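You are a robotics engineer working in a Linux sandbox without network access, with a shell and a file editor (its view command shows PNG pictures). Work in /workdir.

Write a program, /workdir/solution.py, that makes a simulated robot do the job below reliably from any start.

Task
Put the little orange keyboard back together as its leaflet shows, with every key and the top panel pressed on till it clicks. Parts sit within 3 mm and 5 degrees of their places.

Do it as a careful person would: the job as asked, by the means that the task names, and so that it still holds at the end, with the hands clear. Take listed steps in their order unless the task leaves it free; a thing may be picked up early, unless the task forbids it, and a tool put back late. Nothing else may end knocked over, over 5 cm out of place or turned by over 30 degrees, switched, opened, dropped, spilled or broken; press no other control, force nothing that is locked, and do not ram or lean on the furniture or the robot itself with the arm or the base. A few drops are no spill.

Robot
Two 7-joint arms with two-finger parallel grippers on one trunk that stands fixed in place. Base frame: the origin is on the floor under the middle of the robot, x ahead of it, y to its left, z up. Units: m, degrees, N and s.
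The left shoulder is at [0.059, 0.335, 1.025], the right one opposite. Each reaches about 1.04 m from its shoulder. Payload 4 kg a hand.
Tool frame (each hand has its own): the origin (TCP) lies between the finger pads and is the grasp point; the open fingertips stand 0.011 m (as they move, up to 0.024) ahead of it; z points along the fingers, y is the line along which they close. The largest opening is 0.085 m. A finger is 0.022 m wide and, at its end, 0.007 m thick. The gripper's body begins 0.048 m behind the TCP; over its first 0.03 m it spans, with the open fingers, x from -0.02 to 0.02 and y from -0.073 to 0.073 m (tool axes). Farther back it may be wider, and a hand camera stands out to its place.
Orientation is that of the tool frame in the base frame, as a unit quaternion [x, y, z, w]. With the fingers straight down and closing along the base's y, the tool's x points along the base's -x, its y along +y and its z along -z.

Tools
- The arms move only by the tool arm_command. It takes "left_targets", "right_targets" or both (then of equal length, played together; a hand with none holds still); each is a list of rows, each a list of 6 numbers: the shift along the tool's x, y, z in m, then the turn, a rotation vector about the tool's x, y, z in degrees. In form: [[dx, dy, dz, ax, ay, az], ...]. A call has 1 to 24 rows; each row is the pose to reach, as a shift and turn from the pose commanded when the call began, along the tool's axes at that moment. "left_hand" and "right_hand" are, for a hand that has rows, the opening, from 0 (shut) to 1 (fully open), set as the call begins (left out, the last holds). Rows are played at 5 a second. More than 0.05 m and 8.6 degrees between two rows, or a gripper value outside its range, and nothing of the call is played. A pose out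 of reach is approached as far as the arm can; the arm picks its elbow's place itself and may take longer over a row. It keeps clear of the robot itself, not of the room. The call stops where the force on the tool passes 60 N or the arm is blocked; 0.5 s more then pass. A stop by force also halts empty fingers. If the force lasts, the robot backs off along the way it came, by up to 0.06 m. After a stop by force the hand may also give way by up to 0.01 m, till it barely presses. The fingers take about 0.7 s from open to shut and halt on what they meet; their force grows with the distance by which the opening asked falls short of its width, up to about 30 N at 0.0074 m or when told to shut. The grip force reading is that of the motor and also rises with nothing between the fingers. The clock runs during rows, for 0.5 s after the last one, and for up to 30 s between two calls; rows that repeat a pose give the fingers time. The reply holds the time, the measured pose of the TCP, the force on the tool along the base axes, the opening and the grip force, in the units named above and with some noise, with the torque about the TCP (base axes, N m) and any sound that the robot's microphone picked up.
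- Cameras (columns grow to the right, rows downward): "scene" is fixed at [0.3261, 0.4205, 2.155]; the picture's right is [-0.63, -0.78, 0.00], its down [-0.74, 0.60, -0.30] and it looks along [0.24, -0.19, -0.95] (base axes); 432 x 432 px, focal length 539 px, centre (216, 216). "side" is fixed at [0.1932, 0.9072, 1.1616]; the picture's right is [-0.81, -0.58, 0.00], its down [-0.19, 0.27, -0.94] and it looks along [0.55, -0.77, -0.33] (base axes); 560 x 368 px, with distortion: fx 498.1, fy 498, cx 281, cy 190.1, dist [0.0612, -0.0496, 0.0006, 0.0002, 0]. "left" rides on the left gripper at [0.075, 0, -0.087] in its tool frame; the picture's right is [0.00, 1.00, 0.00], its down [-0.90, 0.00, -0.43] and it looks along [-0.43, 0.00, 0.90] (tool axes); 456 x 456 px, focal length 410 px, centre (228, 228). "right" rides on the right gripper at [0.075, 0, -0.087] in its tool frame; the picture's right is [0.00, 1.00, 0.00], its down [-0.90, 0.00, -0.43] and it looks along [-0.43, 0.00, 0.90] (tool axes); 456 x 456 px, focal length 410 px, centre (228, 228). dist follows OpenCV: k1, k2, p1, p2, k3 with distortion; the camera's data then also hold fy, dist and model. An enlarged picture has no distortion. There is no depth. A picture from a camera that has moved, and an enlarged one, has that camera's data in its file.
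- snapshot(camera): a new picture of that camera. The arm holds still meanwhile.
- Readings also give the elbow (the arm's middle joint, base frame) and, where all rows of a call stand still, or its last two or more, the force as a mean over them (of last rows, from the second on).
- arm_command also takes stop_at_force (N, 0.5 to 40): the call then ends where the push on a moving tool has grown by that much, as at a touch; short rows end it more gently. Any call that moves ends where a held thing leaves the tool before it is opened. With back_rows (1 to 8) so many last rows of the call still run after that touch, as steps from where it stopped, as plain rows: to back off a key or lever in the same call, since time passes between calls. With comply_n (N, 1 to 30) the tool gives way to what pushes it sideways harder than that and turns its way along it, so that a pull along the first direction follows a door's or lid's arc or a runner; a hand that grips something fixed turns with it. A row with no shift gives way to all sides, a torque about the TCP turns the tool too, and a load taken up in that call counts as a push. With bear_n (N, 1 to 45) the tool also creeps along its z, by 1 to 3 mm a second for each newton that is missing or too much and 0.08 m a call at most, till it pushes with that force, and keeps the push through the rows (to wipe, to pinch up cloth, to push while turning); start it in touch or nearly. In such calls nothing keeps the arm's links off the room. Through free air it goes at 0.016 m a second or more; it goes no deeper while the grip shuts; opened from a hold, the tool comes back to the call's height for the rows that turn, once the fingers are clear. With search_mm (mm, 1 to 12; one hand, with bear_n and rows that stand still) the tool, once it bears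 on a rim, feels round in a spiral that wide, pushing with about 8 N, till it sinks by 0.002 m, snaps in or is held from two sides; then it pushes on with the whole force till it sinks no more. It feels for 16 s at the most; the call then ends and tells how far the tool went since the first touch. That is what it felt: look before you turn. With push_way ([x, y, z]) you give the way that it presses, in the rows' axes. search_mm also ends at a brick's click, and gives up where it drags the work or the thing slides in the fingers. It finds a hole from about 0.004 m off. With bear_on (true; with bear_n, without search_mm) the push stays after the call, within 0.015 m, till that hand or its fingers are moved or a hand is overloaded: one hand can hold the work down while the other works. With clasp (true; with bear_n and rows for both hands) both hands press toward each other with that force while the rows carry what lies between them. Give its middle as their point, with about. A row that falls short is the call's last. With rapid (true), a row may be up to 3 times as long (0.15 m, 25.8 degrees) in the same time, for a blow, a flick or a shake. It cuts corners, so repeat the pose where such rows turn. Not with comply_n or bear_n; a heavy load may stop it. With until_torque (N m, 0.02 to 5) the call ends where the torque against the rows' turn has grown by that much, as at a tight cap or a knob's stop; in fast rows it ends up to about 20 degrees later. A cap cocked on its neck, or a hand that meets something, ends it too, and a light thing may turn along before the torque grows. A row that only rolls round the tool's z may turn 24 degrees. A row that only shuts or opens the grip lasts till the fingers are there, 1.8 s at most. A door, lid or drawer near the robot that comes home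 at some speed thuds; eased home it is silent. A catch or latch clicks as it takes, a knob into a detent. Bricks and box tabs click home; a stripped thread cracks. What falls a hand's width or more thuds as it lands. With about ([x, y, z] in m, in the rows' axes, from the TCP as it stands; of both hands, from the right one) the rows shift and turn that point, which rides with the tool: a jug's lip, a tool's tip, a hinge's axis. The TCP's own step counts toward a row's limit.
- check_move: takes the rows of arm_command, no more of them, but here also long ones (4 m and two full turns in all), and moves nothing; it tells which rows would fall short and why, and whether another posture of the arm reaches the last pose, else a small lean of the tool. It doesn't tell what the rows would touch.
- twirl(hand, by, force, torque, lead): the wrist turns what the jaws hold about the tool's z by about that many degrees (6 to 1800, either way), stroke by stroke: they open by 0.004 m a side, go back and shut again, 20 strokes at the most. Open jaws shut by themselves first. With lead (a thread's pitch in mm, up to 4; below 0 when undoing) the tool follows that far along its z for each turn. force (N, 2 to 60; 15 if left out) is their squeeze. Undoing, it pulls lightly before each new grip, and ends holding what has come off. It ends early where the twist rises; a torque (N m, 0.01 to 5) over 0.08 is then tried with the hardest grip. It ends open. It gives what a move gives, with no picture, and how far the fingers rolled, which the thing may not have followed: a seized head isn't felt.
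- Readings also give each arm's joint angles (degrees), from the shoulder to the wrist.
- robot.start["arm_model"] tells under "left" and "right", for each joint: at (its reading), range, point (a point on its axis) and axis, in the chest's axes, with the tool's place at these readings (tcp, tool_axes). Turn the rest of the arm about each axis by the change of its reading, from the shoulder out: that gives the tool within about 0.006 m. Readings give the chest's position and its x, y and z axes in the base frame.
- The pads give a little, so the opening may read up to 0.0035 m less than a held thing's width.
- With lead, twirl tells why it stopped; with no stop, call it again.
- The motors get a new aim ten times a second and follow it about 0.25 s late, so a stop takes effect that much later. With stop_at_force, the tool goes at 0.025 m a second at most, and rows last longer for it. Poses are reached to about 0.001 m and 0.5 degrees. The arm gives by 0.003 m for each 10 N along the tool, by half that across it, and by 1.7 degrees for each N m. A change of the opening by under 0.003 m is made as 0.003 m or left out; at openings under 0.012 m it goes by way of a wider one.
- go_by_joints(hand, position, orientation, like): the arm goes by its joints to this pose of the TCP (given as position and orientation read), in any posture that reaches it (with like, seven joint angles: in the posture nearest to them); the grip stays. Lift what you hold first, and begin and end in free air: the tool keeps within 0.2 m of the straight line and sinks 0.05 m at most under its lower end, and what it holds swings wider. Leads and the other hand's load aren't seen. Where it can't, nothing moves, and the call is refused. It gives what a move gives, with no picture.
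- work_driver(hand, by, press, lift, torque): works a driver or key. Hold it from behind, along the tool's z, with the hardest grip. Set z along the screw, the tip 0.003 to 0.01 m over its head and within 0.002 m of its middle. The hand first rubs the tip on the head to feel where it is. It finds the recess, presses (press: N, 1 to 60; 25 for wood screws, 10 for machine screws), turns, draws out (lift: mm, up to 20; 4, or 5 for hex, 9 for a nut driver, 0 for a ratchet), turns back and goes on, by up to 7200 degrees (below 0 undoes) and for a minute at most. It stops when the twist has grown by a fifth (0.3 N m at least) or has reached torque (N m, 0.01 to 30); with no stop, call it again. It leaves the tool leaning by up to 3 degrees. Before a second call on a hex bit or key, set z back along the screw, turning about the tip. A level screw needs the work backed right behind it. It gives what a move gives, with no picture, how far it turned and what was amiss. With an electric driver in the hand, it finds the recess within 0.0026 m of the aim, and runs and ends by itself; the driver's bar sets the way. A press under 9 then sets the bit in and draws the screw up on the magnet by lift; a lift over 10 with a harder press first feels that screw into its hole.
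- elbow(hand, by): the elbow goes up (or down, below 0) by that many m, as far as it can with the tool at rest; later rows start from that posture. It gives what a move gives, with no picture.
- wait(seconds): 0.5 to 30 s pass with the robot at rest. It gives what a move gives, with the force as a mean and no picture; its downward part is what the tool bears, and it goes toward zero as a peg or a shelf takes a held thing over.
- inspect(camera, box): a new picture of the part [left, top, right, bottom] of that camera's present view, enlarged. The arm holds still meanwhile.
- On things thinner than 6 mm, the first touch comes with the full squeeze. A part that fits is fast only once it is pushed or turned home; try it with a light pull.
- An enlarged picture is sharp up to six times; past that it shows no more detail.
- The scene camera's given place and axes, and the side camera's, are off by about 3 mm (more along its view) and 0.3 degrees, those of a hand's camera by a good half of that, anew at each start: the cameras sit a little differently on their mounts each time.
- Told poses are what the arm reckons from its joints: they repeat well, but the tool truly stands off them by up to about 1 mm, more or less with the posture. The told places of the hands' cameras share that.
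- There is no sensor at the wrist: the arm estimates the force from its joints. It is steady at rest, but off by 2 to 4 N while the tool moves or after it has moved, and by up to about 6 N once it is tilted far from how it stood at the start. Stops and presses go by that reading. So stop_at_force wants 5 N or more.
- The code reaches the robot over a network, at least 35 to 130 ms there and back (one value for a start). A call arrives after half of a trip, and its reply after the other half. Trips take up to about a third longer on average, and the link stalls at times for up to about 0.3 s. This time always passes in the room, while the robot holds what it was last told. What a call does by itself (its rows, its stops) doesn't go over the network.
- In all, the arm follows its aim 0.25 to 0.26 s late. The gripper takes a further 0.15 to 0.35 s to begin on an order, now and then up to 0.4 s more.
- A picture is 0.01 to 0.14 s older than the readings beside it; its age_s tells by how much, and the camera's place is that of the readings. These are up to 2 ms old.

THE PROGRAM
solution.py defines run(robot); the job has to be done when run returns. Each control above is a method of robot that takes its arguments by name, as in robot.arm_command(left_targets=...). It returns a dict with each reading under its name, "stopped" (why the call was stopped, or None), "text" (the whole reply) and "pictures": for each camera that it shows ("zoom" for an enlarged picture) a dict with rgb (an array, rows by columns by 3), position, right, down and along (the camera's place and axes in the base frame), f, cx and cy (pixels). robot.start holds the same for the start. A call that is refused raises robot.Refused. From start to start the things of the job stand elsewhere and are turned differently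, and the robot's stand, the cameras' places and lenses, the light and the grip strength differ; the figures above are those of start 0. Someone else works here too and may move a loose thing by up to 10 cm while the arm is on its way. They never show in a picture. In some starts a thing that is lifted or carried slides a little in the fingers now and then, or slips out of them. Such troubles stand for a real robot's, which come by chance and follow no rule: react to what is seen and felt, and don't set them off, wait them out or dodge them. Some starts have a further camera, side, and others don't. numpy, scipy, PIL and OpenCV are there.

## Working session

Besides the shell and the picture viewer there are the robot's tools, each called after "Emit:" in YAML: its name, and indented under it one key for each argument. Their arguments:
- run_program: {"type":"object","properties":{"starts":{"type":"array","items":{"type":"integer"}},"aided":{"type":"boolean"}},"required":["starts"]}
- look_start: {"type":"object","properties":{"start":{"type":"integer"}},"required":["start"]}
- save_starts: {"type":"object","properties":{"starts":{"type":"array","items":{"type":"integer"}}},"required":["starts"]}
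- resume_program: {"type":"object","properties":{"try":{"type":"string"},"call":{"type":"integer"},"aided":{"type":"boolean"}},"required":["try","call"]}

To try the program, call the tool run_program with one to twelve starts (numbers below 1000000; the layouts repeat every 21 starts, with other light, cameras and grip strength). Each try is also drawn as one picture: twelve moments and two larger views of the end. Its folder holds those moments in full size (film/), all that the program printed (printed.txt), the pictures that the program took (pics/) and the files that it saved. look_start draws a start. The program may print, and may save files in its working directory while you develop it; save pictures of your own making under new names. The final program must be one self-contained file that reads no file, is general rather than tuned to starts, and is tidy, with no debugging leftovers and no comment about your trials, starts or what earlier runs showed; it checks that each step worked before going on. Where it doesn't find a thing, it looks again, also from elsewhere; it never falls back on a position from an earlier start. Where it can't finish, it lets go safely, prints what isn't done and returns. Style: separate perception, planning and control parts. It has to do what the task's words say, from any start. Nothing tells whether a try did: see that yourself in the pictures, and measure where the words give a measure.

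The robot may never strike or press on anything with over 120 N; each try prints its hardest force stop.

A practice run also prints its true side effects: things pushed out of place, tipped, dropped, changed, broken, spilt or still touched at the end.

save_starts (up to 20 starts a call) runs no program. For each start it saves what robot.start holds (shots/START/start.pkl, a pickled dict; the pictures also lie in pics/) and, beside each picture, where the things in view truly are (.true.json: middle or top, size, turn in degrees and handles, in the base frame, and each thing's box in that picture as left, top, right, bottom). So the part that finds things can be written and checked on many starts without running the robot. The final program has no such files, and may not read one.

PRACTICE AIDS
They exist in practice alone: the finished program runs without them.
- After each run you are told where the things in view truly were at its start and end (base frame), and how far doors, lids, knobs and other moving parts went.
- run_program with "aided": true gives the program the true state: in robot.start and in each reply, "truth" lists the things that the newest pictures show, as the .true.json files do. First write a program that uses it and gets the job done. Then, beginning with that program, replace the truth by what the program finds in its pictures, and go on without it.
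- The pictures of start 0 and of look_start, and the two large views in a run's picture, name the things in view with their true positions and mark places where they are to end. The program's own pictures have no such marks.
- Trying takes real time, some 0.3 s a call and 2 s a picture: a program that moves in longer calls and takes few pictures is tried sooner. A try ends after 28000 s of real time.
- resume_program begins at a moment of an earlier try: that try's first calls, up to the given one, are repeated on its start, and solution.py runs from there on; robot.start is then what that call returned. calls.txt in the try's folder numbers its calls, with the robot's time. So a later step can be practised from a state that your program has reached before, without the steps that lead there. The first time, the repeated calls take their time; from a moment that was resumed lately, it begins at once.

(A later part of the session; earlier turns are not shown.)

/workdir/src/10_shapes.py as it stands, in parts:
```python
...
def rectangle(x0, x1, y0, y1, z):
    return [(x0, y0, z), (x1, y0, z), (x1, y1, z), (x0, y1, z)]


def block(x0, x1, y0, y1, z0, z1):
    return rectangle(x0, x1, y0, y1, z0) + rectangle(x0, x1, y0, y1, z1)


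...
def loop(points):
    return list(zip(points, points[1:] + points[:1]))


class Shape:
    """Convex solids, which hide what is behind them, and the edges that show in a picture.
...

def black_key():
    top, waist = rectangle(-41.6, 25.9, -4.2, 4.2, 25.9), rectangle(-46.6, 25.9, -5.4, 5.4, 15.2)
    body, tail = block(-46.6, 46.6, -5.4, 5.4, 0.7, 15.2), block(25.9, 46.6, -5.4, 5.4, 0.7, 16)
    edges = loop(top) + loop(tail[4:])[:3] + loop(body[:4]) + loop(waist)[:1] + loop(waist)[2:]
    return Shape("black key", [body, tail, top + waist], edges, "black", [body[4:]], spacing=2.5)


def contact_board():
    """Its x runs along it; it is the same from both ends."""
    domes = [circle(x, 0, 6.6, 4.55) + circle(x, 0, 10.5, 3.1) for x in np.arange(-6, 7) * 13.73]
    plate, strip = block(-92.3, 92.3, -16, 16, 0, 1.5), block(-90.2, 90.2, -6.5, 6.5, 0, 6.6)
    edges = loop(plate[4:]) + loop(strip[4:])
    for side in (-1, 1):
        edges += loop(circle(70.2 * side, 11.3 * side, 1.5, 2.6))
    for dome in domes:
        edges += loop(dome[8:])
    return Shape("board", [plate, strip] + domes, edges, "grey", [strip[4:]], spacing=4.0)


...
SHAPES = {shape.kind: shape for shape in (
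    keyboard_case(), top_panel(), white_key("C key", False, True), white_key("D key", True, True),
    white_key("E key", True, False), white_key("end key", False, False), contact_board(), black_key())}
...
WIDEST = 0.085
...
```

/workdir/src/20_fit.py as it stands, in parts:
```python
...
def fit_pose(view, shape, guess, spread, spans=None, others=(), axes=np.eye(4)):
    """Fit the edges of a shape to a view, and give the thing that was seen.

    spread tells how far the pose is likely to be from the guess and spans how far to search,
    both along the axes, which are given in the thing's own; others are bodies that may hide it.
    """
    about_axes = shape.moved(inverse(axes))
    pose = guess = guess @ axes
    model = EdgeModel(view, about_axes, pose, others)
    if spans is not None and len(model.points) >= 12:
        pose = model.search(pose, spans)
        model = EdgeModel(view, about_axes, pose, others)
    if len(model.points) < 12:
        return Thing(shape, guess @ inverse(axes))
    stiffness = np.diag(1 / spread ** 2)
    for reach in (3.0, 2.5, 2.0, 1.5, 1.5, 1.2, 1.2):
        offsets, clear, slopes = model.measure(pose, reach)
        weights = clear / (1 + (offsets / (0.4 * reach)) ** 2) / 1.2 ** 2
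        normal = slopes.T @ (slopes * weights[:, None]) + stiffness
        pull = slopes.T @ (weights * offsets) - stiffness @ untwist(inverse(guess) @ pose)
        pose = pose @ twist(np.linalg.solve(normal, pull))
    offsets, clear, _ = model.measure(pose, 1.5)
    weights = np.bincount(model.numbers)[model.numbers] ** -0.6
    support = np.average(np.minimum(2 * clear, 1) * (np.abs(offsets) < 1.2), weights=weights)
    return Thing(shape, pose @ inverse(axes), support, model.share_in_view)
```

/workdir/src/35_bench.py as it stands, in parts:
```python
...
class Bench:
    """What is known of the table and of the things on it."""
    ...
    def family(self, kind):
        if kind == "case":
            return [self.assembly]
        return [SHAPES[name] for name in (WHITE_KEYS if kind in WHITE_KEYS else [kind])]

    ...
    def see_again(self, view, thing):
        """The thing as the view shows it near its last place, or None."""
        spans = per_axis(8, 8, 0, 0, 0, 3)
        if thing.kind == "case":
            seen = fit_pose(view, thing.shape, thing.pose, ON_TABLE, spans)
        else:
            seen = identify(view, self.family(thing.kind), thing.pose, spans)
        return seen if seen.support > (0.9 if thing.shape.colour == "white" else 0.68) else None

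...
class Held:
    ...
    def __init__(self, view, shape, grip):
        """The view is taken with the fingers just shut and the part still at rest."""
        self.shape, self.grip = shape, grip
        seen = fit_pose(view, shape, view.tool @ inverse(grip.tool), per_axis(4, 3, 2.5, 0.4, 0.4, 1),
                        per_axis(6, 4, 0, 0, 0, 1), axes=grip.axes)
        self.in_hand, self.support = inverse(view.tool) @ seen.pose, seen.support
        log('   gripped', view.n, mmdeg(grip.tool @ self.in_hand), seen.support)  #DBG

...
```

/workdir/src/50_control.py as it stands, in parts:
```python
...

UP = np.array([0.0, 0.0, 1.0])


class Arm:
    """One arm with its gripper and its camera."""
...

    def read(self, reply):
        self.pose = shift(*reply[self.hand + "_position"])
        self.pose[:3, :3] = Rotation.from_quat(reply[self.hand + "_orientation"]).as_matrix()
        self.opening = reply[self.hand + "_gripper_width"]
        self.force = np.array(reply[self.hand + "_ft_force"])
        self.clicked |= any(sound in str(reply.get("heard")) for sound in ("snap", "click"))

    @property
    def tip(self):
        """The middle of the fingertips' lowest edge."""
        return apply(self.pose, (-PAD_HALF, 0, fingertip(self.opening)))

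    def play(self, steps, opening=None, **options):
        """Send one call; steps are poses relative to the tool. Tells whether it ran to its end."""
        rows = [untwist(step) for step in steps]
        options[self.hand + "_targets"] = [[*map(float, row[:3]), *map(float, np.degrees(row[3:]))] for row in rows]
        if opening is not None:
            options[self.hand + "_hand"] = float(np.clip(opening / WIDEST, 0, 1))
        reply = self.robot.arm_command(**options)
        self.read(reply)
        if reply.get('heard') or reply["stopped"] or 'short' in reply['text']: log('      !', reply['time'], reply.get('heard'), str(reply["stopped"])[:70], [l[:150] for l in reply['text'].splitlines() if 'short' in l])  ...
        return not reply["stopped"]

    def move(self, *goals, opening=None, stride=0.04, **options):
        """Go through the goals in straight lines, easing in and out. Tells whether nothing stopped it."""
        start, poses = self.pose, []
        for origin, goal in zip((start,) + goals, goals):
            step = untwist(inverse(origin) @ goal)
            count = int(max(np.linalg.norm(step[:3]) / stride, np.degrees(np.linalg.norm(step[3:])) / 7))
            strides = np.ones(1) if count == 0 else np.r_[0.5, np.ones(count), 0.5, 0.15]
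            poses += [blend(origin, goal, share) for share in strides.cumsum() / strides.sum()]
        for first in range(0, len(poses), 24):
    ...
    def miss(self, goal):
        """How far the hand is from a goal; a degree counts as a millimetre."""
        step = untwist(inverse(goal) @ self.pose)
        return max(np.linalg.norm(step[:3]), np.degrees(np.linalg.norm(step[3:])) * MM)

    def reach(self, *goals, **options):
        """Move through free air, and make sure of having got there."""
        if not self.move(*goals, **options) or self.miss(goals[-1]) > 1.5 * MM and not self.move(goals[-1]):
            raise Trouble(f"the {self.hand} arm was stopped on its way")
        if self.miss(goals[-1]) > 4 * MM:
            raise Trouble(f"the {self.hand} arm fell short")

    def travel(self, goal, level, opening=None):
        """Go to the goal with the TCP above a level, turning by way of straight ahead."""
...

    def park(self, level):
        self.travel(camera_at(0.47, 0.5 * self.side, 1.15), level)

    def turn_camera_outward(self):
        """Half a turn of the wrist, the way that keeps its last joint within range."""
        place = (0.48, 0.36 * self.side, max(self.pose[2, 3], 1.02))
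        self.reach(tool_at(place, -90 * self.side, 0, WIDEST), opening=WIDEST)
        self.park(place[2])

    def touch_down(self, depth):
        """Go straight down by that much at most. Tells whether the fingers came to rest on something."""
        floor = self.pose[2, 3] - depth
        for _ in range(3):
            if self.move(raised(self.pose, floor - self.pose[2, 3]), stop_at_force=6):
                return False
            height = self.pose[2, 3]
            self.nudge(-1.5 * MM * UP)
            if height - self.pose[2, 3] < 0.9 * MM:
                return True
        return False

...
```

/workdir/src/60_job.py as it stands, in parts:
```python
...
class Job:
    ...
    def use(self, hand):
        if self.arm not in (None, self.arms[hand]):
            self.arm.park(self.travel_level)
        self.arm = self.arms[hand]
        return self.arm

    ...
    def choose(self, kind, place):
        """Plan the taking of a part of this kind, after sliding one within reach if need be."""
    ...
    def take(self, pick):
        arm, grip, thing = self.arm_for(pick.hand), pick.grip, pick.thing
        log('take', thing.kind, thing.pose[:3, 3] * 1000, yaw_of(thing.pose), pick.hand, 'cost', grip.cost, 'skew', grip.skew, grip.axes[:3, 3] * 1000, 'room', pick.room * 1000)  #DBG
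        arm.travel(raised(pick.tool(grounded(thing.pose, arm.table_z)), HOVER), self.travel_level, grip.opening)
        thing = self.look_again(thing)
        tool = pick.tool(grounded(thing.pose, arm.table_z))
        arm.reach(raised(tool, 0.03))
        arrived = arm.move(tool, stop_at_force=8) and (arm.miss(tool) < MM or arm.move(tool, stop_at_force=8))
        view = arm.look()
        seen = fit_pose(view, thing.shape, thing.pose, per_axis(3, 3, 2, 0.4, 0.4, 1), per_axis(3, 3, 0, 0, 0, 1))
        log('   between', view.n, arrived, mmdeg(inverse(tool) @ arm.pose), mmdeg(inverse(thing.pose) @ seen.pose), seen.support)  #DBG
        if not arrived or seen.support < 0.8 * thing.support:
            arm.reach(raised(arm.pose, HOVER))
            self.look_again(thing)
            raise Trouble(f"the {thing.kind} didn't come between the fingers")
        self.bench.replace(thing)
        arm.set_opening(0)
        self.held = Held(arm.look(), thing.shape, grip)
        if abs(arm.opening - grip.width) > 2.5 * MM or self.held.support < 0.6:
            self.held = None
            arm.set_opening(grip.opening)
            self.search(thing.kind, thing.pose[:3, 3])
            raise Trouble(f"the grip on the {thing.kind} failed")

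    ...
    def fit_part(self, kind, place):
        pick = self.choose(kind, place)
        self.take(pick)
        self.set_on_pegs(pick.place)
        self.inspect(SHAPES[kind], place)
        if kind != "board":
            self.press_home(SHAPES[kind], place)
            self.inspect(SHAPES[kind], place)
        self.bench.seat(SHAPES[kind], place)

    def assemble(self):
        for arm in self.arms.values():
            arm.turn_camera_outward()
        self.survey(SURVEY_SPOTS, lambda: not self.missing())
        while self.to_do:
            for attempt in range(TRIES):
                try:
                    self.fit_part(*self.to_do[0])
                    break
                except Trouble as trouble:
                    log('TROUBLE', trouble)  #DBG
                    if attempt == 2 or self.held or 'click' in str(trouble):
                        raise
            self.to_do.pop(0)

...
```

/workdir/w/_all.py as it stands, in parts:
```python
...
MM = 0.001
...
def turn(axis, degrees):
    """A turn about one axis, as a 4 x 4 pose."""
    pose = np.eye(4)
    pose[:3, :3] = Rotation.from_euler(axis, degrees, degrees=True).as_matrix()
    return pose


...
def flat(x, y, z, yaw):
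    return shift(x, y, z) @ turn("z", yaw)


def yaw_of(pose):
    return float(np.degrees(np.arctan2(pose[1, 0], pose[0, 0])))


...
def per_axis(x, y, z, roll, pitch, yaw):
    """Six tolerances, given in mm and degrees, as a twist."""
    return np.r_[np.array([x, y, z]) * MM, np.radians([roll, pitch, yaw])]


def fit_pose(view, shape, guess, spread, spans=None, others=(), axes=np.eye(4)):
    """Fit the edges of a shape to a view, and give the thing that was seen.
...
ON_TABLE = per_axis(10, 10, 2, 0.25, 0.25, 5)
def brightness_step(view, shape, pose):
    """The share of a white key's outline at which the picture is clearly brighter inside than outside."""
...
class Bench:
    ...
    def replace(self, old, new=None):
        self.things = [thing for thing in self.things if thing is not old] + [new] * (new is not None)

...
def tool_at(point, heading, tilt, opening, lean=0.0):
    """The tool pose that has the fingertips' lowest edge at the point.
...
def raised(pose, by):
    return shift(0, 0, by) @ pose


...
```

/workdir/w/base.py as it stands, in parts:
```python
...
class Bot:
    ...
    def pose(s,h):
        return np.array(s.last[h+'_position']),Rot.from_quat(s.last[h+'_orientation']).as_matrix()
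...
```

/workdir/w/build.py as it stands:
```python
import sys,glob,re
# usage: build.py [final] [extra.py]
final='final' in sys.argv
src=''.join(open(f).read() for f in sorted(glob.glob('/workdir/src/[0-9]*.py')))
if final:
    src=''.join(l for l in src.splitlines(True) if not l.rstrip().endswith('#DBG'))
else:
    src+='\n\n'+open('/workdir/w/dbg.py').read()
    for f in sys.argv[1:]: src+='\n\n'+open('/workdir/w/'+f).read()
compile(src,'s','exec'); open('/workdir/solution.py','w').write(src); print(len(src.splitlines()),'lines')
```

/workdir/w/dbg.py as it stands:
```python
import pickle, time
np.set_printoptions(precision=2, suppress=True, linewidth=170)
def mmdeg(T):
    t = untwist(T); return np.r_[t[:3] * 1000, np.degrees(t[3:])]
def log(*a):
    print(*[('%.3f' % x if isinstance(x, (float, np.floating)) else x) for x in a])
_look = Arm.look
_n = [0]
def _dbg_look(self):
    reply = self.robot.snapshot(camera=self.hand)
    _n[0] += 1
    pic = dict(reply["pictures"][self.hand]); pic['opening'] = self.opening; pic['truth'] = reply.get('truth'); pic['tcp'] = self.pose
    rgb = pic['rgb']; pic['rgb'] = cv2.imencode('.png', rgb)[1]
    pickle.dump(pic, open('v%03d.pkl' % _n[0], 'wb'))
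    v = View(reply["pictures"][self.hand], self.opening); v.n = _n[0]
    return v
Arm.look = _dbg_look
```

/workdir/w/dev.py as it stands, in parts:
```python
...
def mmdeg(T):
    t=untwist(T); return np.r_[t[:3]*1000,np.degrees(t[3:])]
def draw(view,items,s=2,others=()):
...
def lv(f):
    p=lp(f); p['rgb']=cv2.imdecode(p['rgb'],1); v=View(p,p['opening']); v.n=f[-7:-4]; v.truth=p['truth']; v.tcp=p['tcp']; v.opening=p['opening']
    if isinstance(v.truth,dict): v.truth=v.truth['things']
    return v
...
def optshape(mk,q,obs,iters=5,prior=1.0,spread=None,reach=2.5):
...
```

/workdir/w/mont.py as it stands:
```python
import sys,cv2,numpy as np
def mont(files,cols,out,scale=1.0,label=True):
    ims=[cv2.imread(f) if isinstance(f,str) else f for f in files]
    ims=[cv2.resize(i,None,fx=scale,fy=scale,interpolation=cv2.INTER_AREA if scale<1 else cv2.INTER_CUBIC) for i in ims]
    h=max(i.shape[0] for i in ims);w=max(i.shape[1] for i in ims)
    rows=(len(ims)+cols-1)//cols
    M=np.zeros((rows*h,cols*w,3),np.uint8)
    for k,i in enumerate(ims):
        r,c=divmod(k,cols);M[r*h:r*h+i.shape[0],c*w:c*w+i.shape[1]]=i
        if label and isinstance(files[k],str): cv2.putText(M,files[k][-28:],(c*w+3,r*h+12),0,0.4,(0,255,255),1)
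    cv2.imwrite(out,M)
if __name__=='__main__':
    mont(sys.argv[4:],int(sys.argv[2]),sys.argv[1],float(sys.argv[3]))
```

Emit:
run_program:
  starts: [0]

```text
start 0: the program ran to its end; ended at 42 s after 11 calls; force stops 0; side effects: none; picture: runs/018_start0/film.png
truly, at the start (base frame, m): keyboard case middle [0.674, 0.09, 0.764], turned -85.0 degrees; contact board middle [0.873, 0.377, 0.745], turned -93.0 degrees; black key middle [0.733, 0.482, 0.753], turned -92.0 degrees; black key middle [0.751, 0.545, 0.753], turned -128.0 degrees; black key middle [0.645, -0.28, 0.753], turned -74.0 degrees; black key middle [0.827, -0.359, 0.753], turned -74.0 degrees; black key middle [0.682, -0.336, 0.753], turned -107.0 degrees; white key middle [0.702, -0.123, 0.748], turned -87.0 degrees; white key middle [0.673, 0.256, 0.748], turned -87.0 degrees; white key middle [0.67, 0.35, 0.748], turned -95.0 degrees; white key middle [0.681, 0.41, 0.748], turned -96.0 degrees; white key middle [0.705, -0.073, 0.748], turned -91.0 degrees; white key middle [0.713, -0.223, 0.748], turned -95.0 degrees; white key middle [0.697, -0.175, 0.748], turned -91.0 degrees; white key middle [0.715, 0.303, 0.748], turned -89.0 degrees; top panel middle [0.843, -0.116, 0.749], turned -87.0 degrees
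truly, at the end (base frame, m): keyboard case middle [0.674, 0.09, 0.764], turned -85.0 degrees; contact board middle [0.873, 0.377, 0.745], turned -93.0 degrees; black key middle [0.733, 0.482, 0.753], turned -92.0 degrees; black key middle [0.751, 0.545, 0.753], turned -128.0 degrees; black key middle [0.645, -0.28, 0.753], turned -74.0 degrees; black key middle [0.827, -0.359, 0.753], turned -74.0 degrees; black key middle [0.682, -0.336, 0.753], turned -107.0 degrees; white key middle [0.702, -0.123, 0.748], turned -87.0 degrees; white key middle [0.673, 0.256, 0.748], turned -87.0 degrees; white key middle [0.67, 0.35, 0.748], turned -95.0 degrees; white key middle [0.681, 0.41, 0.748], turned -96.0 degrees; white key middle [0.705, -0.073, 0.748], turned -91.0 degrees; white key middle [0.713, -0.223, 0.748], turned -95.0 degrees; white key middle [0.697, -0.175, 0.748], turned -91.0 degrees; white key middle [0.715, 0.303, 0.748], turned -89.0 degrees; top panel middle [0.843, -0.116, 0.749], turned -87.0 degrees
8.1 [0.2129, 0.336, 1.417] [-0.3, 21.3, 0.6, 86.7, 0.0, 72.1, 1.1] None [ 0.1  -0.2   0.36  0.23 -0.11  0.23]
15.9 [0.2121, -0.3359, 1.417] [-0.4, 21.2, 0.8, 86.8, -0.4, 72.1, 1.2] None [ 0.1   0.3  -0.04  0.11  0.    0.  ]
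position: [0.5111, -0.3353, 1.0106]
right_orientation: [1.0, 0.0, 0.0, -0.001]
right_ft_force: [-1.4, 0.7, 0.3]
right_torque: [-0.22, -0.24, -0.06]
right_gripper_width: 0.0851
right_grasp_force: 0.1
right_joint angles: [-0.4, 21.2, 0.8, 86.8, -0.4, 72.1, 1.2]
right_elbow: [0.2121, -0.3359, 1.417]
chest position: [0.0, -0.0001, 1.0249]
chest axes: [[1.0, 0.0, 0.0], [0.0, 1.0, 0.0], [0.0, 0.0, 1.0]]
[ WARN:0@12.706] global loadsave.cpp:1063 imwrite_ Unsupported depth image for selected encoder is fallbacked to CV_8U.
29.0 [0.2121, 0.3361, 1.4169] [-0.3, 21.2, 0.6, 86.7, -0.2, 72.2, 1.2] None [ 0.3   0.5  -0.54  0.   -0.    0.23]
41.6 [0.212, -0.336, 1.4171] [-0.1, 21.1, 1.4, 86.8, -0.9, 72.2, 1.8] None [-0.1   0.3  -0.64  0.34  0.   -0.11]
```

```bash
cd /workdir; rm -f w/a.png; python3 w/mont.py w/a.png 2 1.2 runs/018_start0/l1.png runs/018_start0/l2.png
```

```text
(no output)
```

View /workdir/w/a.png

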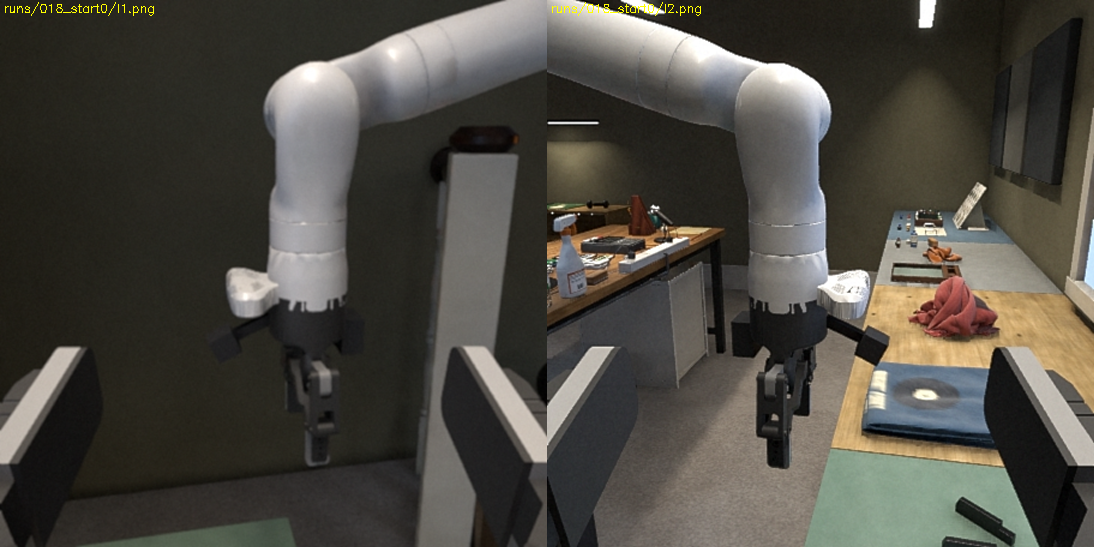

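```bash
cd /workdir; python3 - <<'E'
s=open('src/50_control.py').read()
a=s.index('    def park(self, level):'); b=s.index('    def touch_down(')
s=s[:a]+'''    @property
    def wound_up(self):
        """Whether the wrist or the elbow has wandered far from the resting posture."""
        return np.abs(self.joints[[2, 4, 6]]).max() > 100

    def park(self, level):
        """Go to the resting pose, in the posture that has the elbow up and the wrist unwound."""
        rest = tool_at((0.47, 0.37 * self.side, 1.0), 0, 0, WIDEST)
        if not self.wound_up and abs(yaw_of(self.pose)) < 120:
            self.travel(rest, level)
        elif self.pose[2, 3] < rest[2, 3] - 0.03:
            self.reach(raised(self.pose, rest[2, 3] - self.pose[2, 3]))
        if self.miss(rest) > 4 * MM or np.abs(self.joints - RESTING_JOINTS).max() > 35:
            self.read(self.robot.go_by_joints(hand=self.hand, position=rest[:3, 3].tolist(), like=RESTING_JOINTS,
                                              orientation=Rotation.from_matrix(rest[:3, :3]).as_quat().tolist()))

'''+s[b:]
s=s.replace('''UP = np.array([0.0, 0.0, 1.0])
''','''UP = np.array([0.0, 0.0, 1.0])
RESTING_JOINTS = [0, 18, 0, 92, 0, 70, 0]
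''')
s=s.replace('''        self.force = np.array(reply[self.hand + "_ft_force"])
''','''        self.force = np.array(reply[self.hand + "_ft_force"])
        self.joints = np.array(reply[self.hand + "_joint angles"])
''')
open('src/50_control.py','w').write(s)
s=open('src/60_job.py').read()
s=s.replace("arm.turn_camera_outward()","arm.park(self.travel_level)")
s=s.replace('''        pick = self.choose(kind, place)
''','''        pick = self.choose(kind, place)
        if self.arm.wound_up:
            self.arm.park(self.travel_level)
''')
open('src/60_job.py','w').write(s)
s=open('w/dbg.py').read()
s+='''
_read = Arm.read
_trace = open('trace.txt', 'w')
def _dbg_read(self, reply):
    _read(self, reply)
    import sys as _s
    f = _s._getframe(1); names = []
    while f and len(names) < 7:
        names.append(f.f_code.co_name); f = f.f_back
    names = [n for n in names if n not in ('play', 'move', 'reach', 'fit_part', 'assemble', 'run', '<module>', '_run_code')][:3]
    print('%6.1f' % reply['time'], self.hand[0], np.round(self.pose[:3, 3] * 1000).astype(int), 'yaw %d' % yaw_of(self.pose), 'w %.1f' % (self.opening * 1000), 'J', np.round(self.joints).astype(int), 'E', np.round(np.array(reply[self.hand + '_elbow']) * 100).astype(int), 'F', np.round(self.force).astype(int), *names, file=_trace, flush=True)
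    for l in reply['text'].splitlines():
        if 'leant' in l or 'left the' in l or 'touched' in l: log('      !!', reply['time'], l[:160])
Arm.read = _dbg_read
'''
open('w/dbg.py','w').write(s)
E
python3 w/build.py; grep -n -B1 -A3 -E "between (14|16|2[5-9]|3[0-2]) |again (11[6-9]|9[4-9])" runs/015_start0/printed.txt | grep -E "between|again|TROUBLE|survey"
```

```text
1408 lines
24-   again 13 black key ('black key', array([-1.44, -0.49, -0.73, -0.  , -0.02, -0.06]), np.float64(1.0))
25:   between 14 True [ 0.6  -0.06  0.02  0.28 -0.23 -0.15] [-0.43 -0.34 -1.79 -0.   -0.04 -0.01] 0.749
26-   again 15 black key ('black key', array([ 0.28, -0.09, -0.22, -0.  , -0.02,  0.09]), np.float64(1.0))
27-TROUBLE the black key didn't come between the fingers
52-   again 25 black key ('black key', array([-0.17, -0.83, -1.12,  0.01, -0.02, -0.41]), np.float64(1.0))
53:   between 26 True [ 0.47 -0.29 -0.09  0.09  0.18 -0.01] [-0.34  0.05 -1.65 -0.11 -0.04  0.22] 0.755
54-   again 27 black key ('black key', array([ 0.53, -0.03, -0.78, -0.02, -0.02,  0.09]), np.float64(0.99))
55-TROUBLE the black key didn't come between the fingers
57-   again 28 black key ('black key', array([-0.14,  0.06, -0.37, -0.  , -0.02, -0.04]), np.float64(1.0))
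58:   between 29 True [ 0.01 -0.2   0.18  0.14 -0.28  0.1 ] [-1.46  0.07 -2.99  0.01 -0.05  0.01] 0.799
59-   again 30 black key ('black key', array([ 0.02,  0.03, -0.15, -0.04, -0.01,  0.05]), np.float64(0.97))
60-TROUBLE the black key didn't come between the fingers
62-   again 31 black key ('black key', array([-0.13,  0.35, -0.35, -0.01, -0.01,  0.03]), np.float64(0.93))
63:   between 32 True [0.19 0.28 0.34 0.1  0.15 0.13] [ 2.75 -0.21 -2.67  0.06 -0.03 -0.05] 0.818
249:   again 94 D key ('D key', array([-0.91, -1.34,  1.89, -0.  ,  0.05, -0.04]), np.float64(1.0))
250-   between 95 True [-0.08  0.44  0.17  0.08 -0.01 -0.18] [ 0.97 -2.97  0.09  0.01  0.02  0.77] 0.121
251:   again 96 D key None
252-survey 97 0.675 -0.072 []
253-TROUBLE the D key doesn't lie as it did
255:   again 98 D key ('D key', array([0.2 , 0.05, 1.43, 0.  , 0.06, 0.01]), np.float64(1.0))
256-   between 99 True [ 0.51  0.73  0.27 -0.15  0.35 -0.15] [ 0.14 -0.58  0.07  0.    0.13  0.  ] 1.000
311:   again 116 E key None
312-survey 117 0.642 0.350 []
313-TROUBLE the E key doesn't lie as it did
315:   again 118 E key ('E key', array([-1.57, -0.6 ,  2.85, -0.01, -0.02,  0.25]), np.float64(0.92))
316-   between 119 True [-0.26 -0.33  0.07 -0.03  0.17 -0.01] [-0.1   0.4  -1.21 -0.03 -0.26  0.02] 0.800
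```

```bash
cd /workdir; rm -f w/a.png; cat > w/t6.py <<'E'
exec(open('/workdir/w/dev.py').read())
ims=[]
for n,k,g in ((14,'black key',flat(.733,.4825,.7385,-1.9)),(29,'black key',flat(.752,.544,.7385,-37.8)),(116,'E key',flat(.671,.350,.74,-5.4)),(119,'E key',flat(.671,.350,.74,-5.4)),(128,'E key',flat(.697,-.1725,.741,-.7)),(129,'E key',flat(.697,-.1725,.741,-.7))):
    v=lv('runs/015_start0/v%03d.pkl'%n); sh=SHAPES[k]
    t=fit_pose(v,sh,g,ON_TABLE,per_axis(4,4,0,0,0,2)); print(n,mmdeg(t.pose),t.support, brightness_step(v,sh,t.pose))
    ims.append(draw(v,[(sh,t.pose)],1.5)[:,100:-100])
cv2.imwrite('w/a.png',np.vstack([np.hstack(ims[:3]),np.hstack(ims[3:])]))
E
python3 w/t6.py
```

```text
14 [733.05 482.53 736.87   0.05  -0.06  -1.96] 0.8000557477596099 -0.3690775
29 [752.1  544.09 737.21  -0.08  -0.03 -37.6 ] 0.7722154908453774 -0.38197827
116 [670.56 349.96 741.15  -0.     0.07  -5.25] 0.985696314504577 1.0
119 [670.27 349.93 740.44  -0.01   0.13  -5.21] 0.8340406293489268 0.9803679
128 [ 697.88 -172.65  742.     -0.01    0.17   -0.7 ] 1.0 1.0
129 [ 698.33 -171.32  741.79   -0.      0.03   -1.86] 1.0 1.0
```

View /workdir/w/a.png

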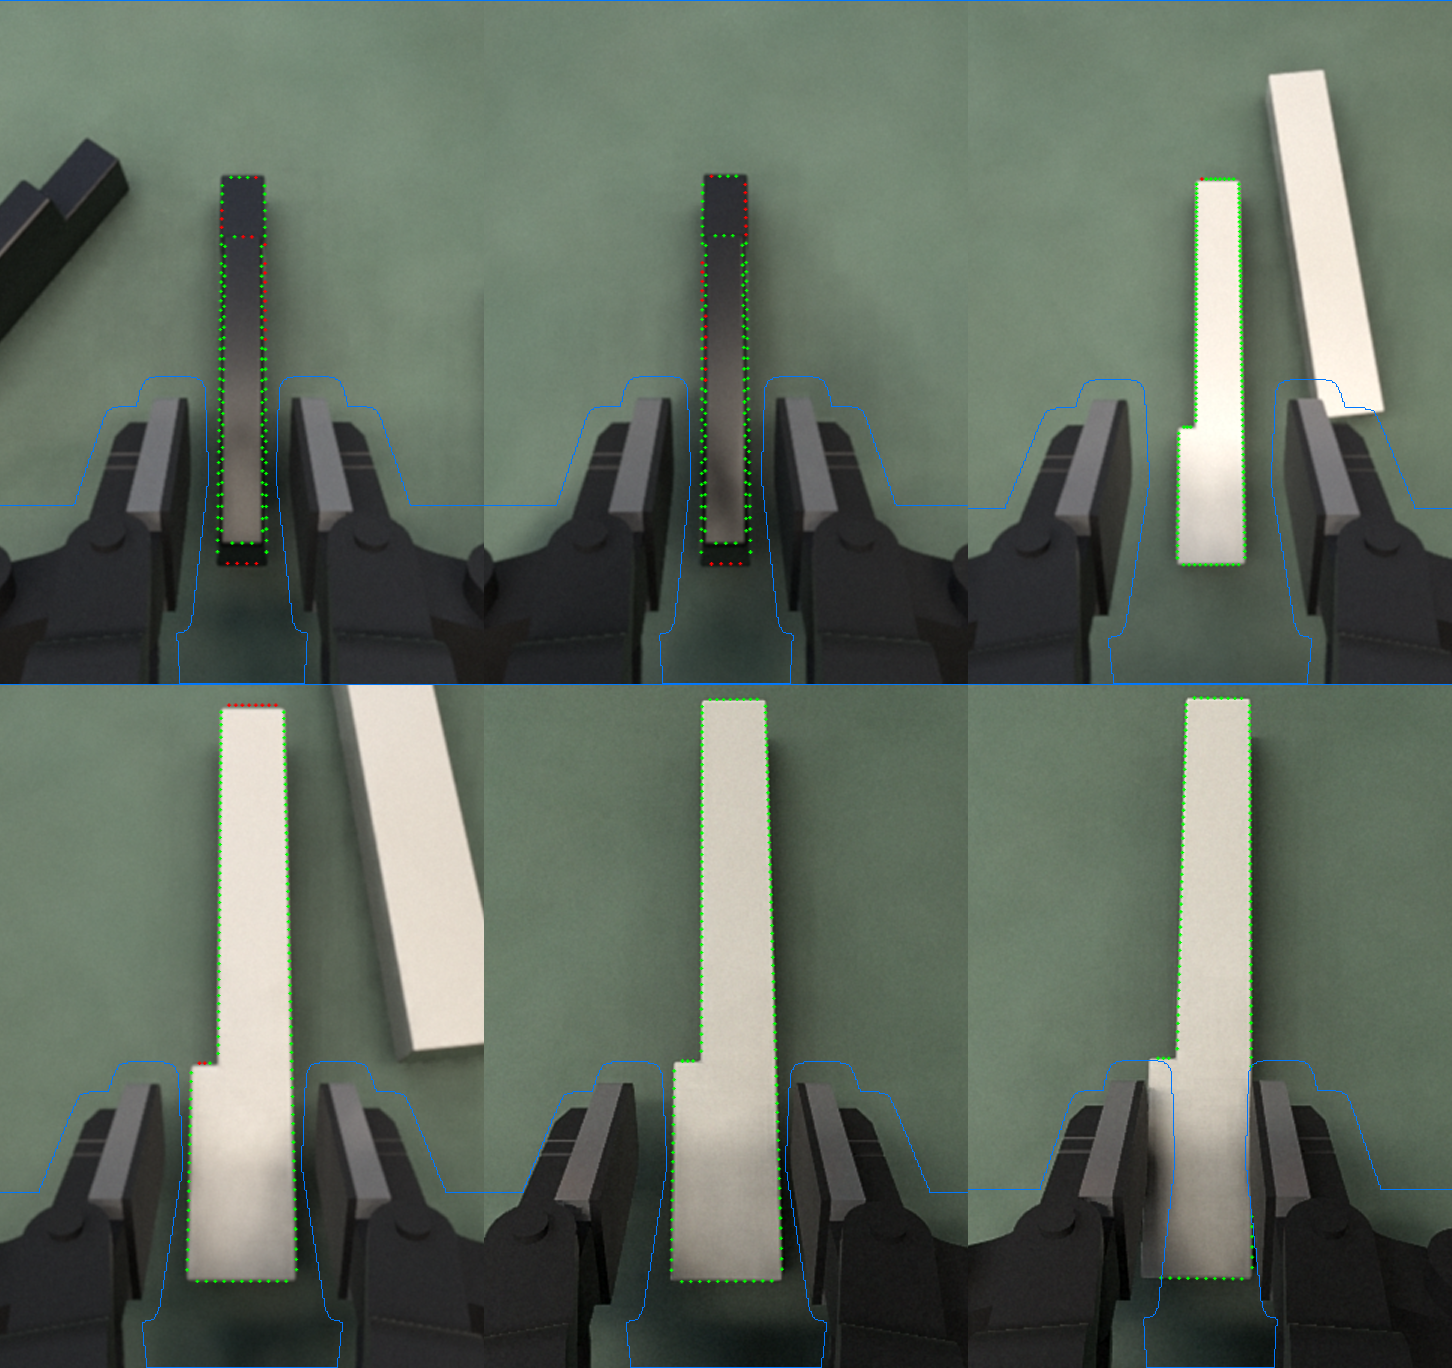

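```bash
cd /workdir; rm -f w/a.png; python3 - <<'E'
s=open('src/20_fit.py').read()
s=s.replace('''    for reach in (3.0, 2.5, 2.0, 1.5, 1.5, 1.2, 1.2):
''','''    widest = max(3.0, 2 * MM * view.f / np.linalg.norm(pose[:3, 3] - view.pose[:3, 3]))
    for reach in (widest, widest, 3.0, 2.5, 2.0, 1.5, 1.2, 1.2):
''')
open('src/20_fit.py','w').write(s)
E
cat > w/t6.py <<'E'
exec(open('/workdir/w/dev.py').read())
import re
def obs_of(run,kinds):
    out=[]
    for l in open('runs/%s/printed.txt'%run):
        m=re.match(r'take (.*?) \[(.*?)\] (\S+)',l)
        if m: kind=m[1]; p=np.array(m[2].split(),float)/1000; g=flat(p[0],p[1],.740,float(m[3]))
        m=re.match(r'\s+(again|between|gripped) (\d+)',l)
        if m and kind in kinds: out.append((lv('runs/%s/v%03d.pkl'%(run,int(m[2]))),kind,g,m[1]))
    return out
def mk(q):
    x0,x1,tw,tz,L,w,wz,z0,tz2,ww=q
    top, waist = rectangle(x0, x1, -tw, tw, tz), rectangle(-L, x1, -ww, ww, wz)
    body, tail = block(-L, L, -w, w, z0, wz), block(x1, L, -w, w, z0, tz2)
    edges = loop(top) + loop(tail[4:])[:3] + loop(body[:4]) + loop(waist)[:1] + loop(waist)[2:]
    return Shape("black key", [body, tail, top + waist], edges, "black", [body[4:]], spacing=2.5)
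if __name__=='__main__':
  q=[-41.6,25.9,4.2,25.9,46.6,5.4,15.2,.7,16,5.4]
  obs=[]
  for v,k,g,w in obs_of('015_start0',['black key']):
    t=fit_pose(v,mk(q),g,per_axis(10,10,3,.25,.25,5),per_axis(4,4,3,0,0,2)); print(v.n,w,mmdeg(t.pose),round(t.support,2)); 
    P=t.pose.copy(); P[2,3]=.7405; obs.append((v,P))
  q,obs=optshape(mk,q,obs,iters=5,prior=1,spread=per_axis(10,10,1.5,.25,.25,5))
  sh=mk(q);print(np.array([fit_pose(v,sh,P,ON_TABLE).support for v,P in obs])); print(np.array([P[2,3]*1000 for v,P in obs]))
  ims=[draw(obs[i][0],[(sh,obs[i][1])],3)[300:1200,480:900] for i in (1,8,-5,-2)]
  cv2.imwrite('w/a.png',np.hstack(ims))
E
python3 w/t6.py
```

```text
013 again [733.33 482.9  737.18  -0.    -0.    -1.97] 0.98
014 between [733.03 482.56 736.4    0.03  -0.06  -1.94] 0.76
015 again [733.57 482.8  737.13  -0.    -0.01  -1.88] 1.0
016 again [733.59 482.23 736.82  -0.01  -0.01  -1.85] 1.0
017 between [733.1  482.77 736.26  -0.05  -0.05  -1.68] 0.78
018 gripped [732.98 482.76 738.71  -0.05   0.    -2.01] 0.74
025 again [751.97 543.94 736.89   0.    -0.02 -37.97] 1.0
026 between [751.8  544.21 736.66  -0.08  -0.01 -37.67] 0.8
027 again [752.37 543.58 736.87  -0.03  -0.01 -37.89] 0.99
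028 again [752.24 543.75 736.72  -0.01  -0.02 -37.93] 1.0
029 between [752.11 544.07 737.15  -0.08  -0.03 -37.62] 0.76
030 again [752.26 543.77 736.79  -0.04  -0.01 -37.89] 0.99
031 again [752.4  544.17 736.64  -0.04  -0.01 -37.92] 0.99
032 between [752.06 544.13 736.89  -0.06  -0.04 -37.79] 0.85
033 gripped [752.15 544.63 738.48  -0.01   0.01 -39.06] 0.87
040 again [ 645.44 -277.65  737.97   -0.02   -0.01   16.46] 0.94
041 between [ 646.28 -277.47  737.83    0.02   -0.04   16.25] 0.77
042 gripped [ 644.83 -276.24  741.24   -0.02   -0.04   14.31] 0.91
049 again [ 683.75 -333.97  737.8    -0.02   -0.02  -17.51] 0.93
050 between [ 683.63 -334.12  738.9    -0.09   -0.03  -17.2 ] 0.84
051 gripped [ 683.95 -332.01  740.96   -0.05   -0.03  -19.27] 0.97
058 again [ 826.99 -356.72  739.67   -0.04   -0.01   15.42] 0.92
059 between [ 826.8  -357.15  741.62   -0.01    0.03   15.63] 0.95
060 gripped [ 826.3  -355.11  741.27   -0.04   -0.03   13.58] 0.96
[-40.95  24.78   4.04  27.22  46.36   5.43  14.86   0.7   15.47   5.16] rms 0.88 sup 0.91 z -1.5
[-40.97  24.82   3.95  26.54  46.36   5.48  15.73   0.7   15.32   5.02] rms 0.84 sup 0.97 z -0.3
[-40.96  24.94   3.92  26.16  46.29   5.5   16.55   0.7   15.1    4.95] rms 0.83 sup 0.97 z 0.0
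[-40.99  24.99   3.92  26.04  46.29   5.51  16.79   0.7   15.09   4.93] rms 0.82 sup 0.97 z 0.3
[-41.02  25.02   3.92  25.93  46.3    5.52  16.95   0.7   15.09   4.91] rms 0.83 sup 0.97 z 0.3
[0.94 0.93 0.95 0.93 0.97 0.99 0.91 1.   0.96 0.99 0.97 0.98 0.99 0.99 0.98 0.98 0.98 0.98 0.99 1.   0.92 0.99 0.97 0.98]
[740.42 740.77 740.55 740.29 739.75 739.82 740.13 739.97 740.16 740.31 740.31 740.13 740.07 740.12 739.95 741.13 742.48 742.04 741.33 742.09 741.98 741.25 742.33 741.99]
```

View /workdir/w/a.png

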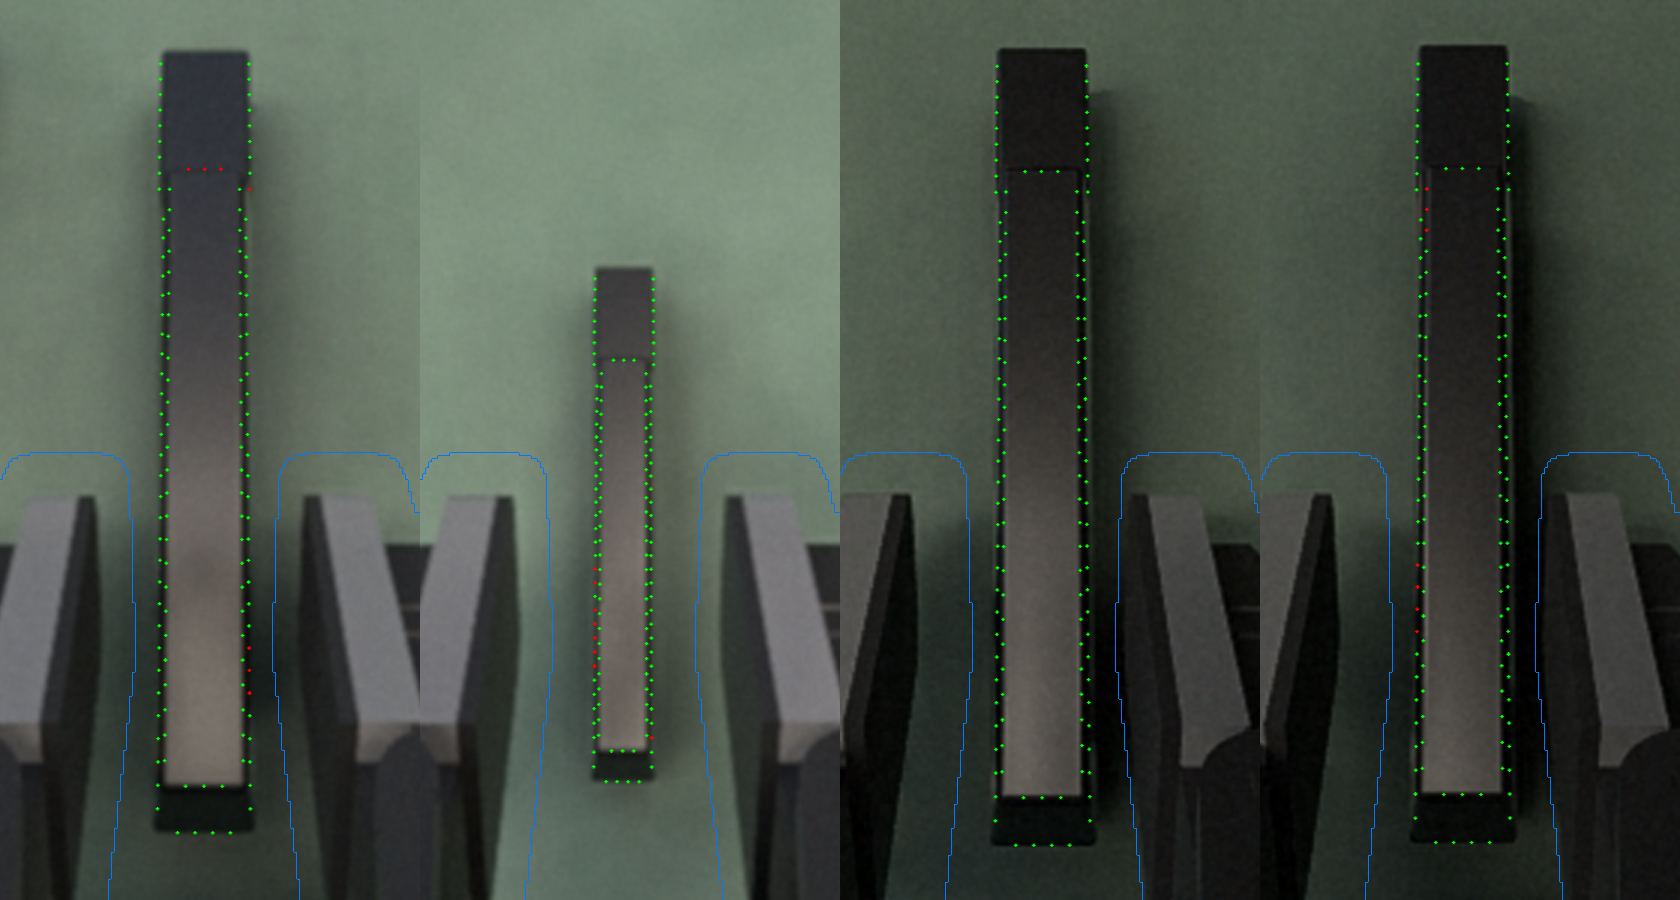

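```bash
cd /workdir; rm -f w/a.png; cat > w/t7.py <<'E'
__name__='x'
exec(open('/workdir/w/t6.py').read())
def mk(q):
    x0,x1,tw,tz,L,w,wz=q
    top, waist = rectangle(x0, x1, -tw, tw, tz), rectangle(-L, x1, -w, w, wz)
    body = block(-L, L, -w, w, 0.7, wz)
    edges = loop(top) + loop(body[:4]) + loop(waist)[:1] + loop(waist)[2:] + loop(rectangle(x1, L, -w, w, wz))[:3]
    return Shape("black key", [body, top + waist], edges, "black", [body[4:]], spacing=2.5)
q=[-41,25,4,26,46.4,5.5,16]
obs=[]
for v,k,g,w in obs_of('015_start0',['black key']):
    t=fit_pose(v,mk(q),g,per_axis(10,10,3,.25,.25,5),per_axis(4,4,3,0,0,2))
    P=t.pose.copy(); P[2,3]=.7405; obs.append((v,P))
q,obs=optshape(mk,q,obs,iters=5,prior=3,spread=per_axis(10,10,1.5,.25,.25,5))
sh=mk(q);print(np.array([fit_pose(v,sh,P,ON_TABLE).support for v,P in obs])); print(np.array([P[2,3]*1000 for v,P in obs]))
print('reverse',np.array([fit_pose(v,sh,P@turn('z',180),ON_TABLE,per_axis(8,8,0,0,0,3)).support for v,P in obs]))
E
python3 w/t7.py; cat w/t5.py | head -40
```

```text
[-40.84  24.88   3.91  26.57  46.29   5.33  15.68] rms 0.86 sup 0.93 z -0.7
[-40.84  24.97   3.91  26.4   46.26   5.21  15.79] rms 0.79 sup 0.97 z -0.1
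[-40.84  25.01   3.91  26.33  46.25   5.14  15.83] rms 0.80 sup 0.98 z -0.0
[-40.84  25.02   3.91  26.3   46.25   5.08  15.86] rms 0.86 sup 0.96 z 0.0
[-40.84  25.03   3.91  26.3   46.24   5.06  15.87] rms 0.88 sup 0.94 z 0.1
[0.87 0.89 0.91 0.91 0.92 0.87 0.98 0.94 0.96 0.91 0.9  0.94 0.95 0.92 0.9  0.87 0.96 0.96 0.94 0.97 0.91 0.98 0.94 0.93]
[740.03 739.64 740.17 739.97 739.38 739.79 740.05 739.56 739.89 740.04 739.97 739.93 739.96 739.74 739.78 741.37 742.2  741.98 741.57 741.76 741.88 741.35 742.18 741.93]
reverse [0.74 0.81 0.77 0.77 0.77 0.72 0.81 0.84 0.82 0.78 0.83 0.77 0.81 0.8  0.75 0.7  0.85 0.83 0.75 0.85 0.75 0.81 0.84 0.83]
from dev import *
NM={'keyboard case':'case','contact board':'board','black key':'black key','white key':'end key','top panel':'panel'}
def bench_of(s):
    T=json.load(open(f'/workdir/shots/{s}/pics/000_scene.true.json'))['things']
    b=Bench(); b.table_z=0.74
    for x in T:
        k=NM[x['name']]; b.things.append(Thing(SHAPES[k],flat(*x['centre'][:2],0.74,x['yaw']+(180 if k=='board' else 90))))
    b.ground.distance[:]=0.05; b.ground.distance[:40]=0
    return b
if __name__=='__main__':
  for s in range(20):
    b=bench_of(s); t0=time.time(); out=[s,len(b.things)]
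    th=[t for t in b.things if t.kind=='board'][0]; p=plan_pick(b,th,LEAFLET[0][1][0])
    out+=['board',th.pose[:2,3],p and (p.hand,p.grip.skew,p.grip.axes[0,3],round(p.room*1000,1))]
    b.replace(th); R=[]
    for t in b.things:
        if 'key' in t.kind:
            ps=[plan_pick(b,t,pl) for pl in (LEAFLET[1][1][::4] if t.kind=='black key' else white_places(0,7))]
            R.append(min(p.room if p else -1 for p in ps)*1000)
    out+=['keys',np.sort(R)[:3]]
    b.things=[t for t in b.things if 'key' not in t.kind]; pl=LEAFLET[-1][1][0]
    ok=any(hands_for(g,b.case.pose@pl,'panel') for g in grips('panel')); out+=['case',b.case.pose[0,3],round(yaw_of(b.case.pose)),ok]
    if not ok:
        d=plan_drag(b,b.case,lambda c:any(hands_for(g,c@pl,'panel',0.004) for g in grips('panel')),0.008); out+=[d and d[2][0]*1000]; b.case.pose=shift(*sum(d[2]))@b.case.pose
    th=[t for t in b.things if t.kind=='panel'][0]
    def good(P):
        p=plan_pick(b,th,pl,P,0.02); return p is not None and p.room>2*ROOM
    d=plan_drag(b,th,good,0.02); out+=['panel',plan_pick(b,th,pl) is not None,d and (d[0],(np.array(d[2])[:,:2]*1000).round().tolist())]
    print(*out,'%.1fs'%(time.time()-t0))
```

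```bash
cd /workdir; python3 - <<'E'
s=open('src/10_shapes.py').read()
a=s.index('def black_key():'); b=s.index('def contact_board')
s=s[:a]+'''def black_key():
    top, waist = rectangle(-40.9, 25, -3.95, 3.95, 26.2), rectangle(-46.3, 25, -5.35, 5.35, 15.8)
    body, tail = block(-46.3, 46.3, -5.35, 5.35, 0.7, 15.8), rectangle(25, 46.3, -5.35, 5.35, 15.8)
    edges = loop(top) + loop(tail)[:3] + loop(body[:4]) + loop(waist)[:1] + loop(waist)[2:]
    return Shape("black key", [body, top + waist], edges, "black", [body[4:]], spacing=2.5)


'''+s[b:]
open('src/10_shapes.py','w').write(s)
s=open('src/35_bench.py').read()
s=s.replace("spans = per_axis(8, 8, 0, 0, 0, 3)","spans = per_axis(8, 8, 3, 0, 0, 3)")
s=s.replace("per_axis(6, 4, 0, 0, 0, 1), axes=grip.axes)","per_axis(5, 3, 3, 0, 0, 1), axes=grip.axes)")
open('src/35_bench.py','w').write(s)
s=open('src/60_job.py').read()
s=s.replace("per_axis(3, 3, 2, 0.4, 0.4, 1), per_axis(3, 3, 0, 0, 0, 1))","per_axis(3, 3, 3, 0.4, 0.4, 1), per_axis(3, 3, 3, 0, 0, 1))")
s=s.replace("seen.support < 0.8 * thing.support","seen.support < 0.65")
open('src/60_job.py','w').write(s)
E
cat > w/t8.py <<'E'
__name__='x'
exec(open('/workdir/w/t6.py').read())
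b=Bench()
for run in ['015_start0']:
  for v,k,g,w in obs_of(run,SHAPES):
    if w!='again': continue
    t0=time.time()
    ts=[]
    for sh in b.family(k):
        for about in (0,180):
            t=fit_pose(v,sh,g@turn('z',about),ON_TABLE,per_axis(8,8,3,0,0,3))
            if sh.colour=='white': t.support=(t.support+2*brightness_step(v,sh,t.pose))/3
            ts.append((round(t.support,2),sh.kind,about,round(t.pose[2,3]*1000,1)))
    print(v.n,k,[tuple(map(lambda x: float(x) if not isinstance(x,str) else x,t)) for t in sorted(ts)[::-1][:2]],'%.1fs'%(time.time()-t0))
E
python3 w/t8.py
```

```text
006 board [(0.95, 'board', 180.0, 739.5), (0.95, 'board', 0.0, 739.5)] 0.1s
013 black key [(1.0, 'black key', 0.0, 739.2), (0.82, 'black key', 180.0, 739.2)] 0.1s
015 black key [(1.0, 'black key', 0.0, 739.4), (0.82, 'black key', 180.0, 739.3)] 0.1s
016 black key [(1.0, 'black key', 0.0, 739.1), (0.82, 'black key', 180.0, 739.0)] 0.1s
025 black key [(1.0, 'black key', 0.0, 739.2), (0.83, 'black key', 180.0, 739.1)] 0.1s
027 black key [(0.98, 'black key', 0.0, 739.3), (0.8, 'black key', 180.0, 739.1)] 0.1s
028 black key [(1.0, 'black key', 0.0, 739.2), (0.82, 'black key', 180.0, 739.2)] 0.1s
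030 black key [(1.0, 'black key', 0.0, 739.2), (0.82, 'black key', 180.0, 739.1)] 0.1s
031 black key [(0.99, 'black key', 0.0, 739.2), (0.81, 'black key', 180.0, 739.1)] 0.1s
040 black key [(0.97, 'black key', 0.0, 741.1), (0.81, 'black key', 180.0, 741.1)] 0.1s
049 black key [(0.99, 'black key', 0.0, 740.9), (0.81, 'black key', 180.0, 740.3)] 0.1s
058 black key [(0.99, 'black key', 0.0, 741.0), (0.79, 'black key', 180.0, 740.7)] 0.1s
067 C key [(0.96, 'C key', 0.0, 742.0), (0.7, 'D key', 0.0, 740.8)] 0.3s
076 C key [(1.0, 'C key', 0.0, 742.3), (0.7, 'D key', 0.0, 741.9)] 0.3s
085 D key [(0.96, 'D key', 0.0, 742.3), (0.72, 'C key', 0.0, 740.5)] 0.3s
094 D key [(1.0, 'D key', 0.0, 742.2), (0.71, 'C key', 0.0, 741.9)] 0.3s
096 D key [(0.25, 'end key', 180.0, 740.0), (0.25, 'end key', 0.0, 740.0)] 0.3s
098 D key [(1.0, 'D key', 0.0, 741.8), (0.72, 'C key', 0.0, 741.4)] 0.3s
107 D key [(1.0, 'D key', 0.0, 742.2), (0.71, 'C key', 0.0, 741.9)] 0.3s
116 E key [(1.0, 'E key', 0.0, 741.1), (0.7, 'D key', 0.0, 740.1)] 0.3s
118 E key [(0.96, 'E key', 0.0, 741.6), (0.7, 'D key', 0.0, 740.3)] 0.3s
127 E key [(1.0, 'E key', 0.0, 742.3), (0.7, 'end key', 180.0, 741.9)] 0.3s
```

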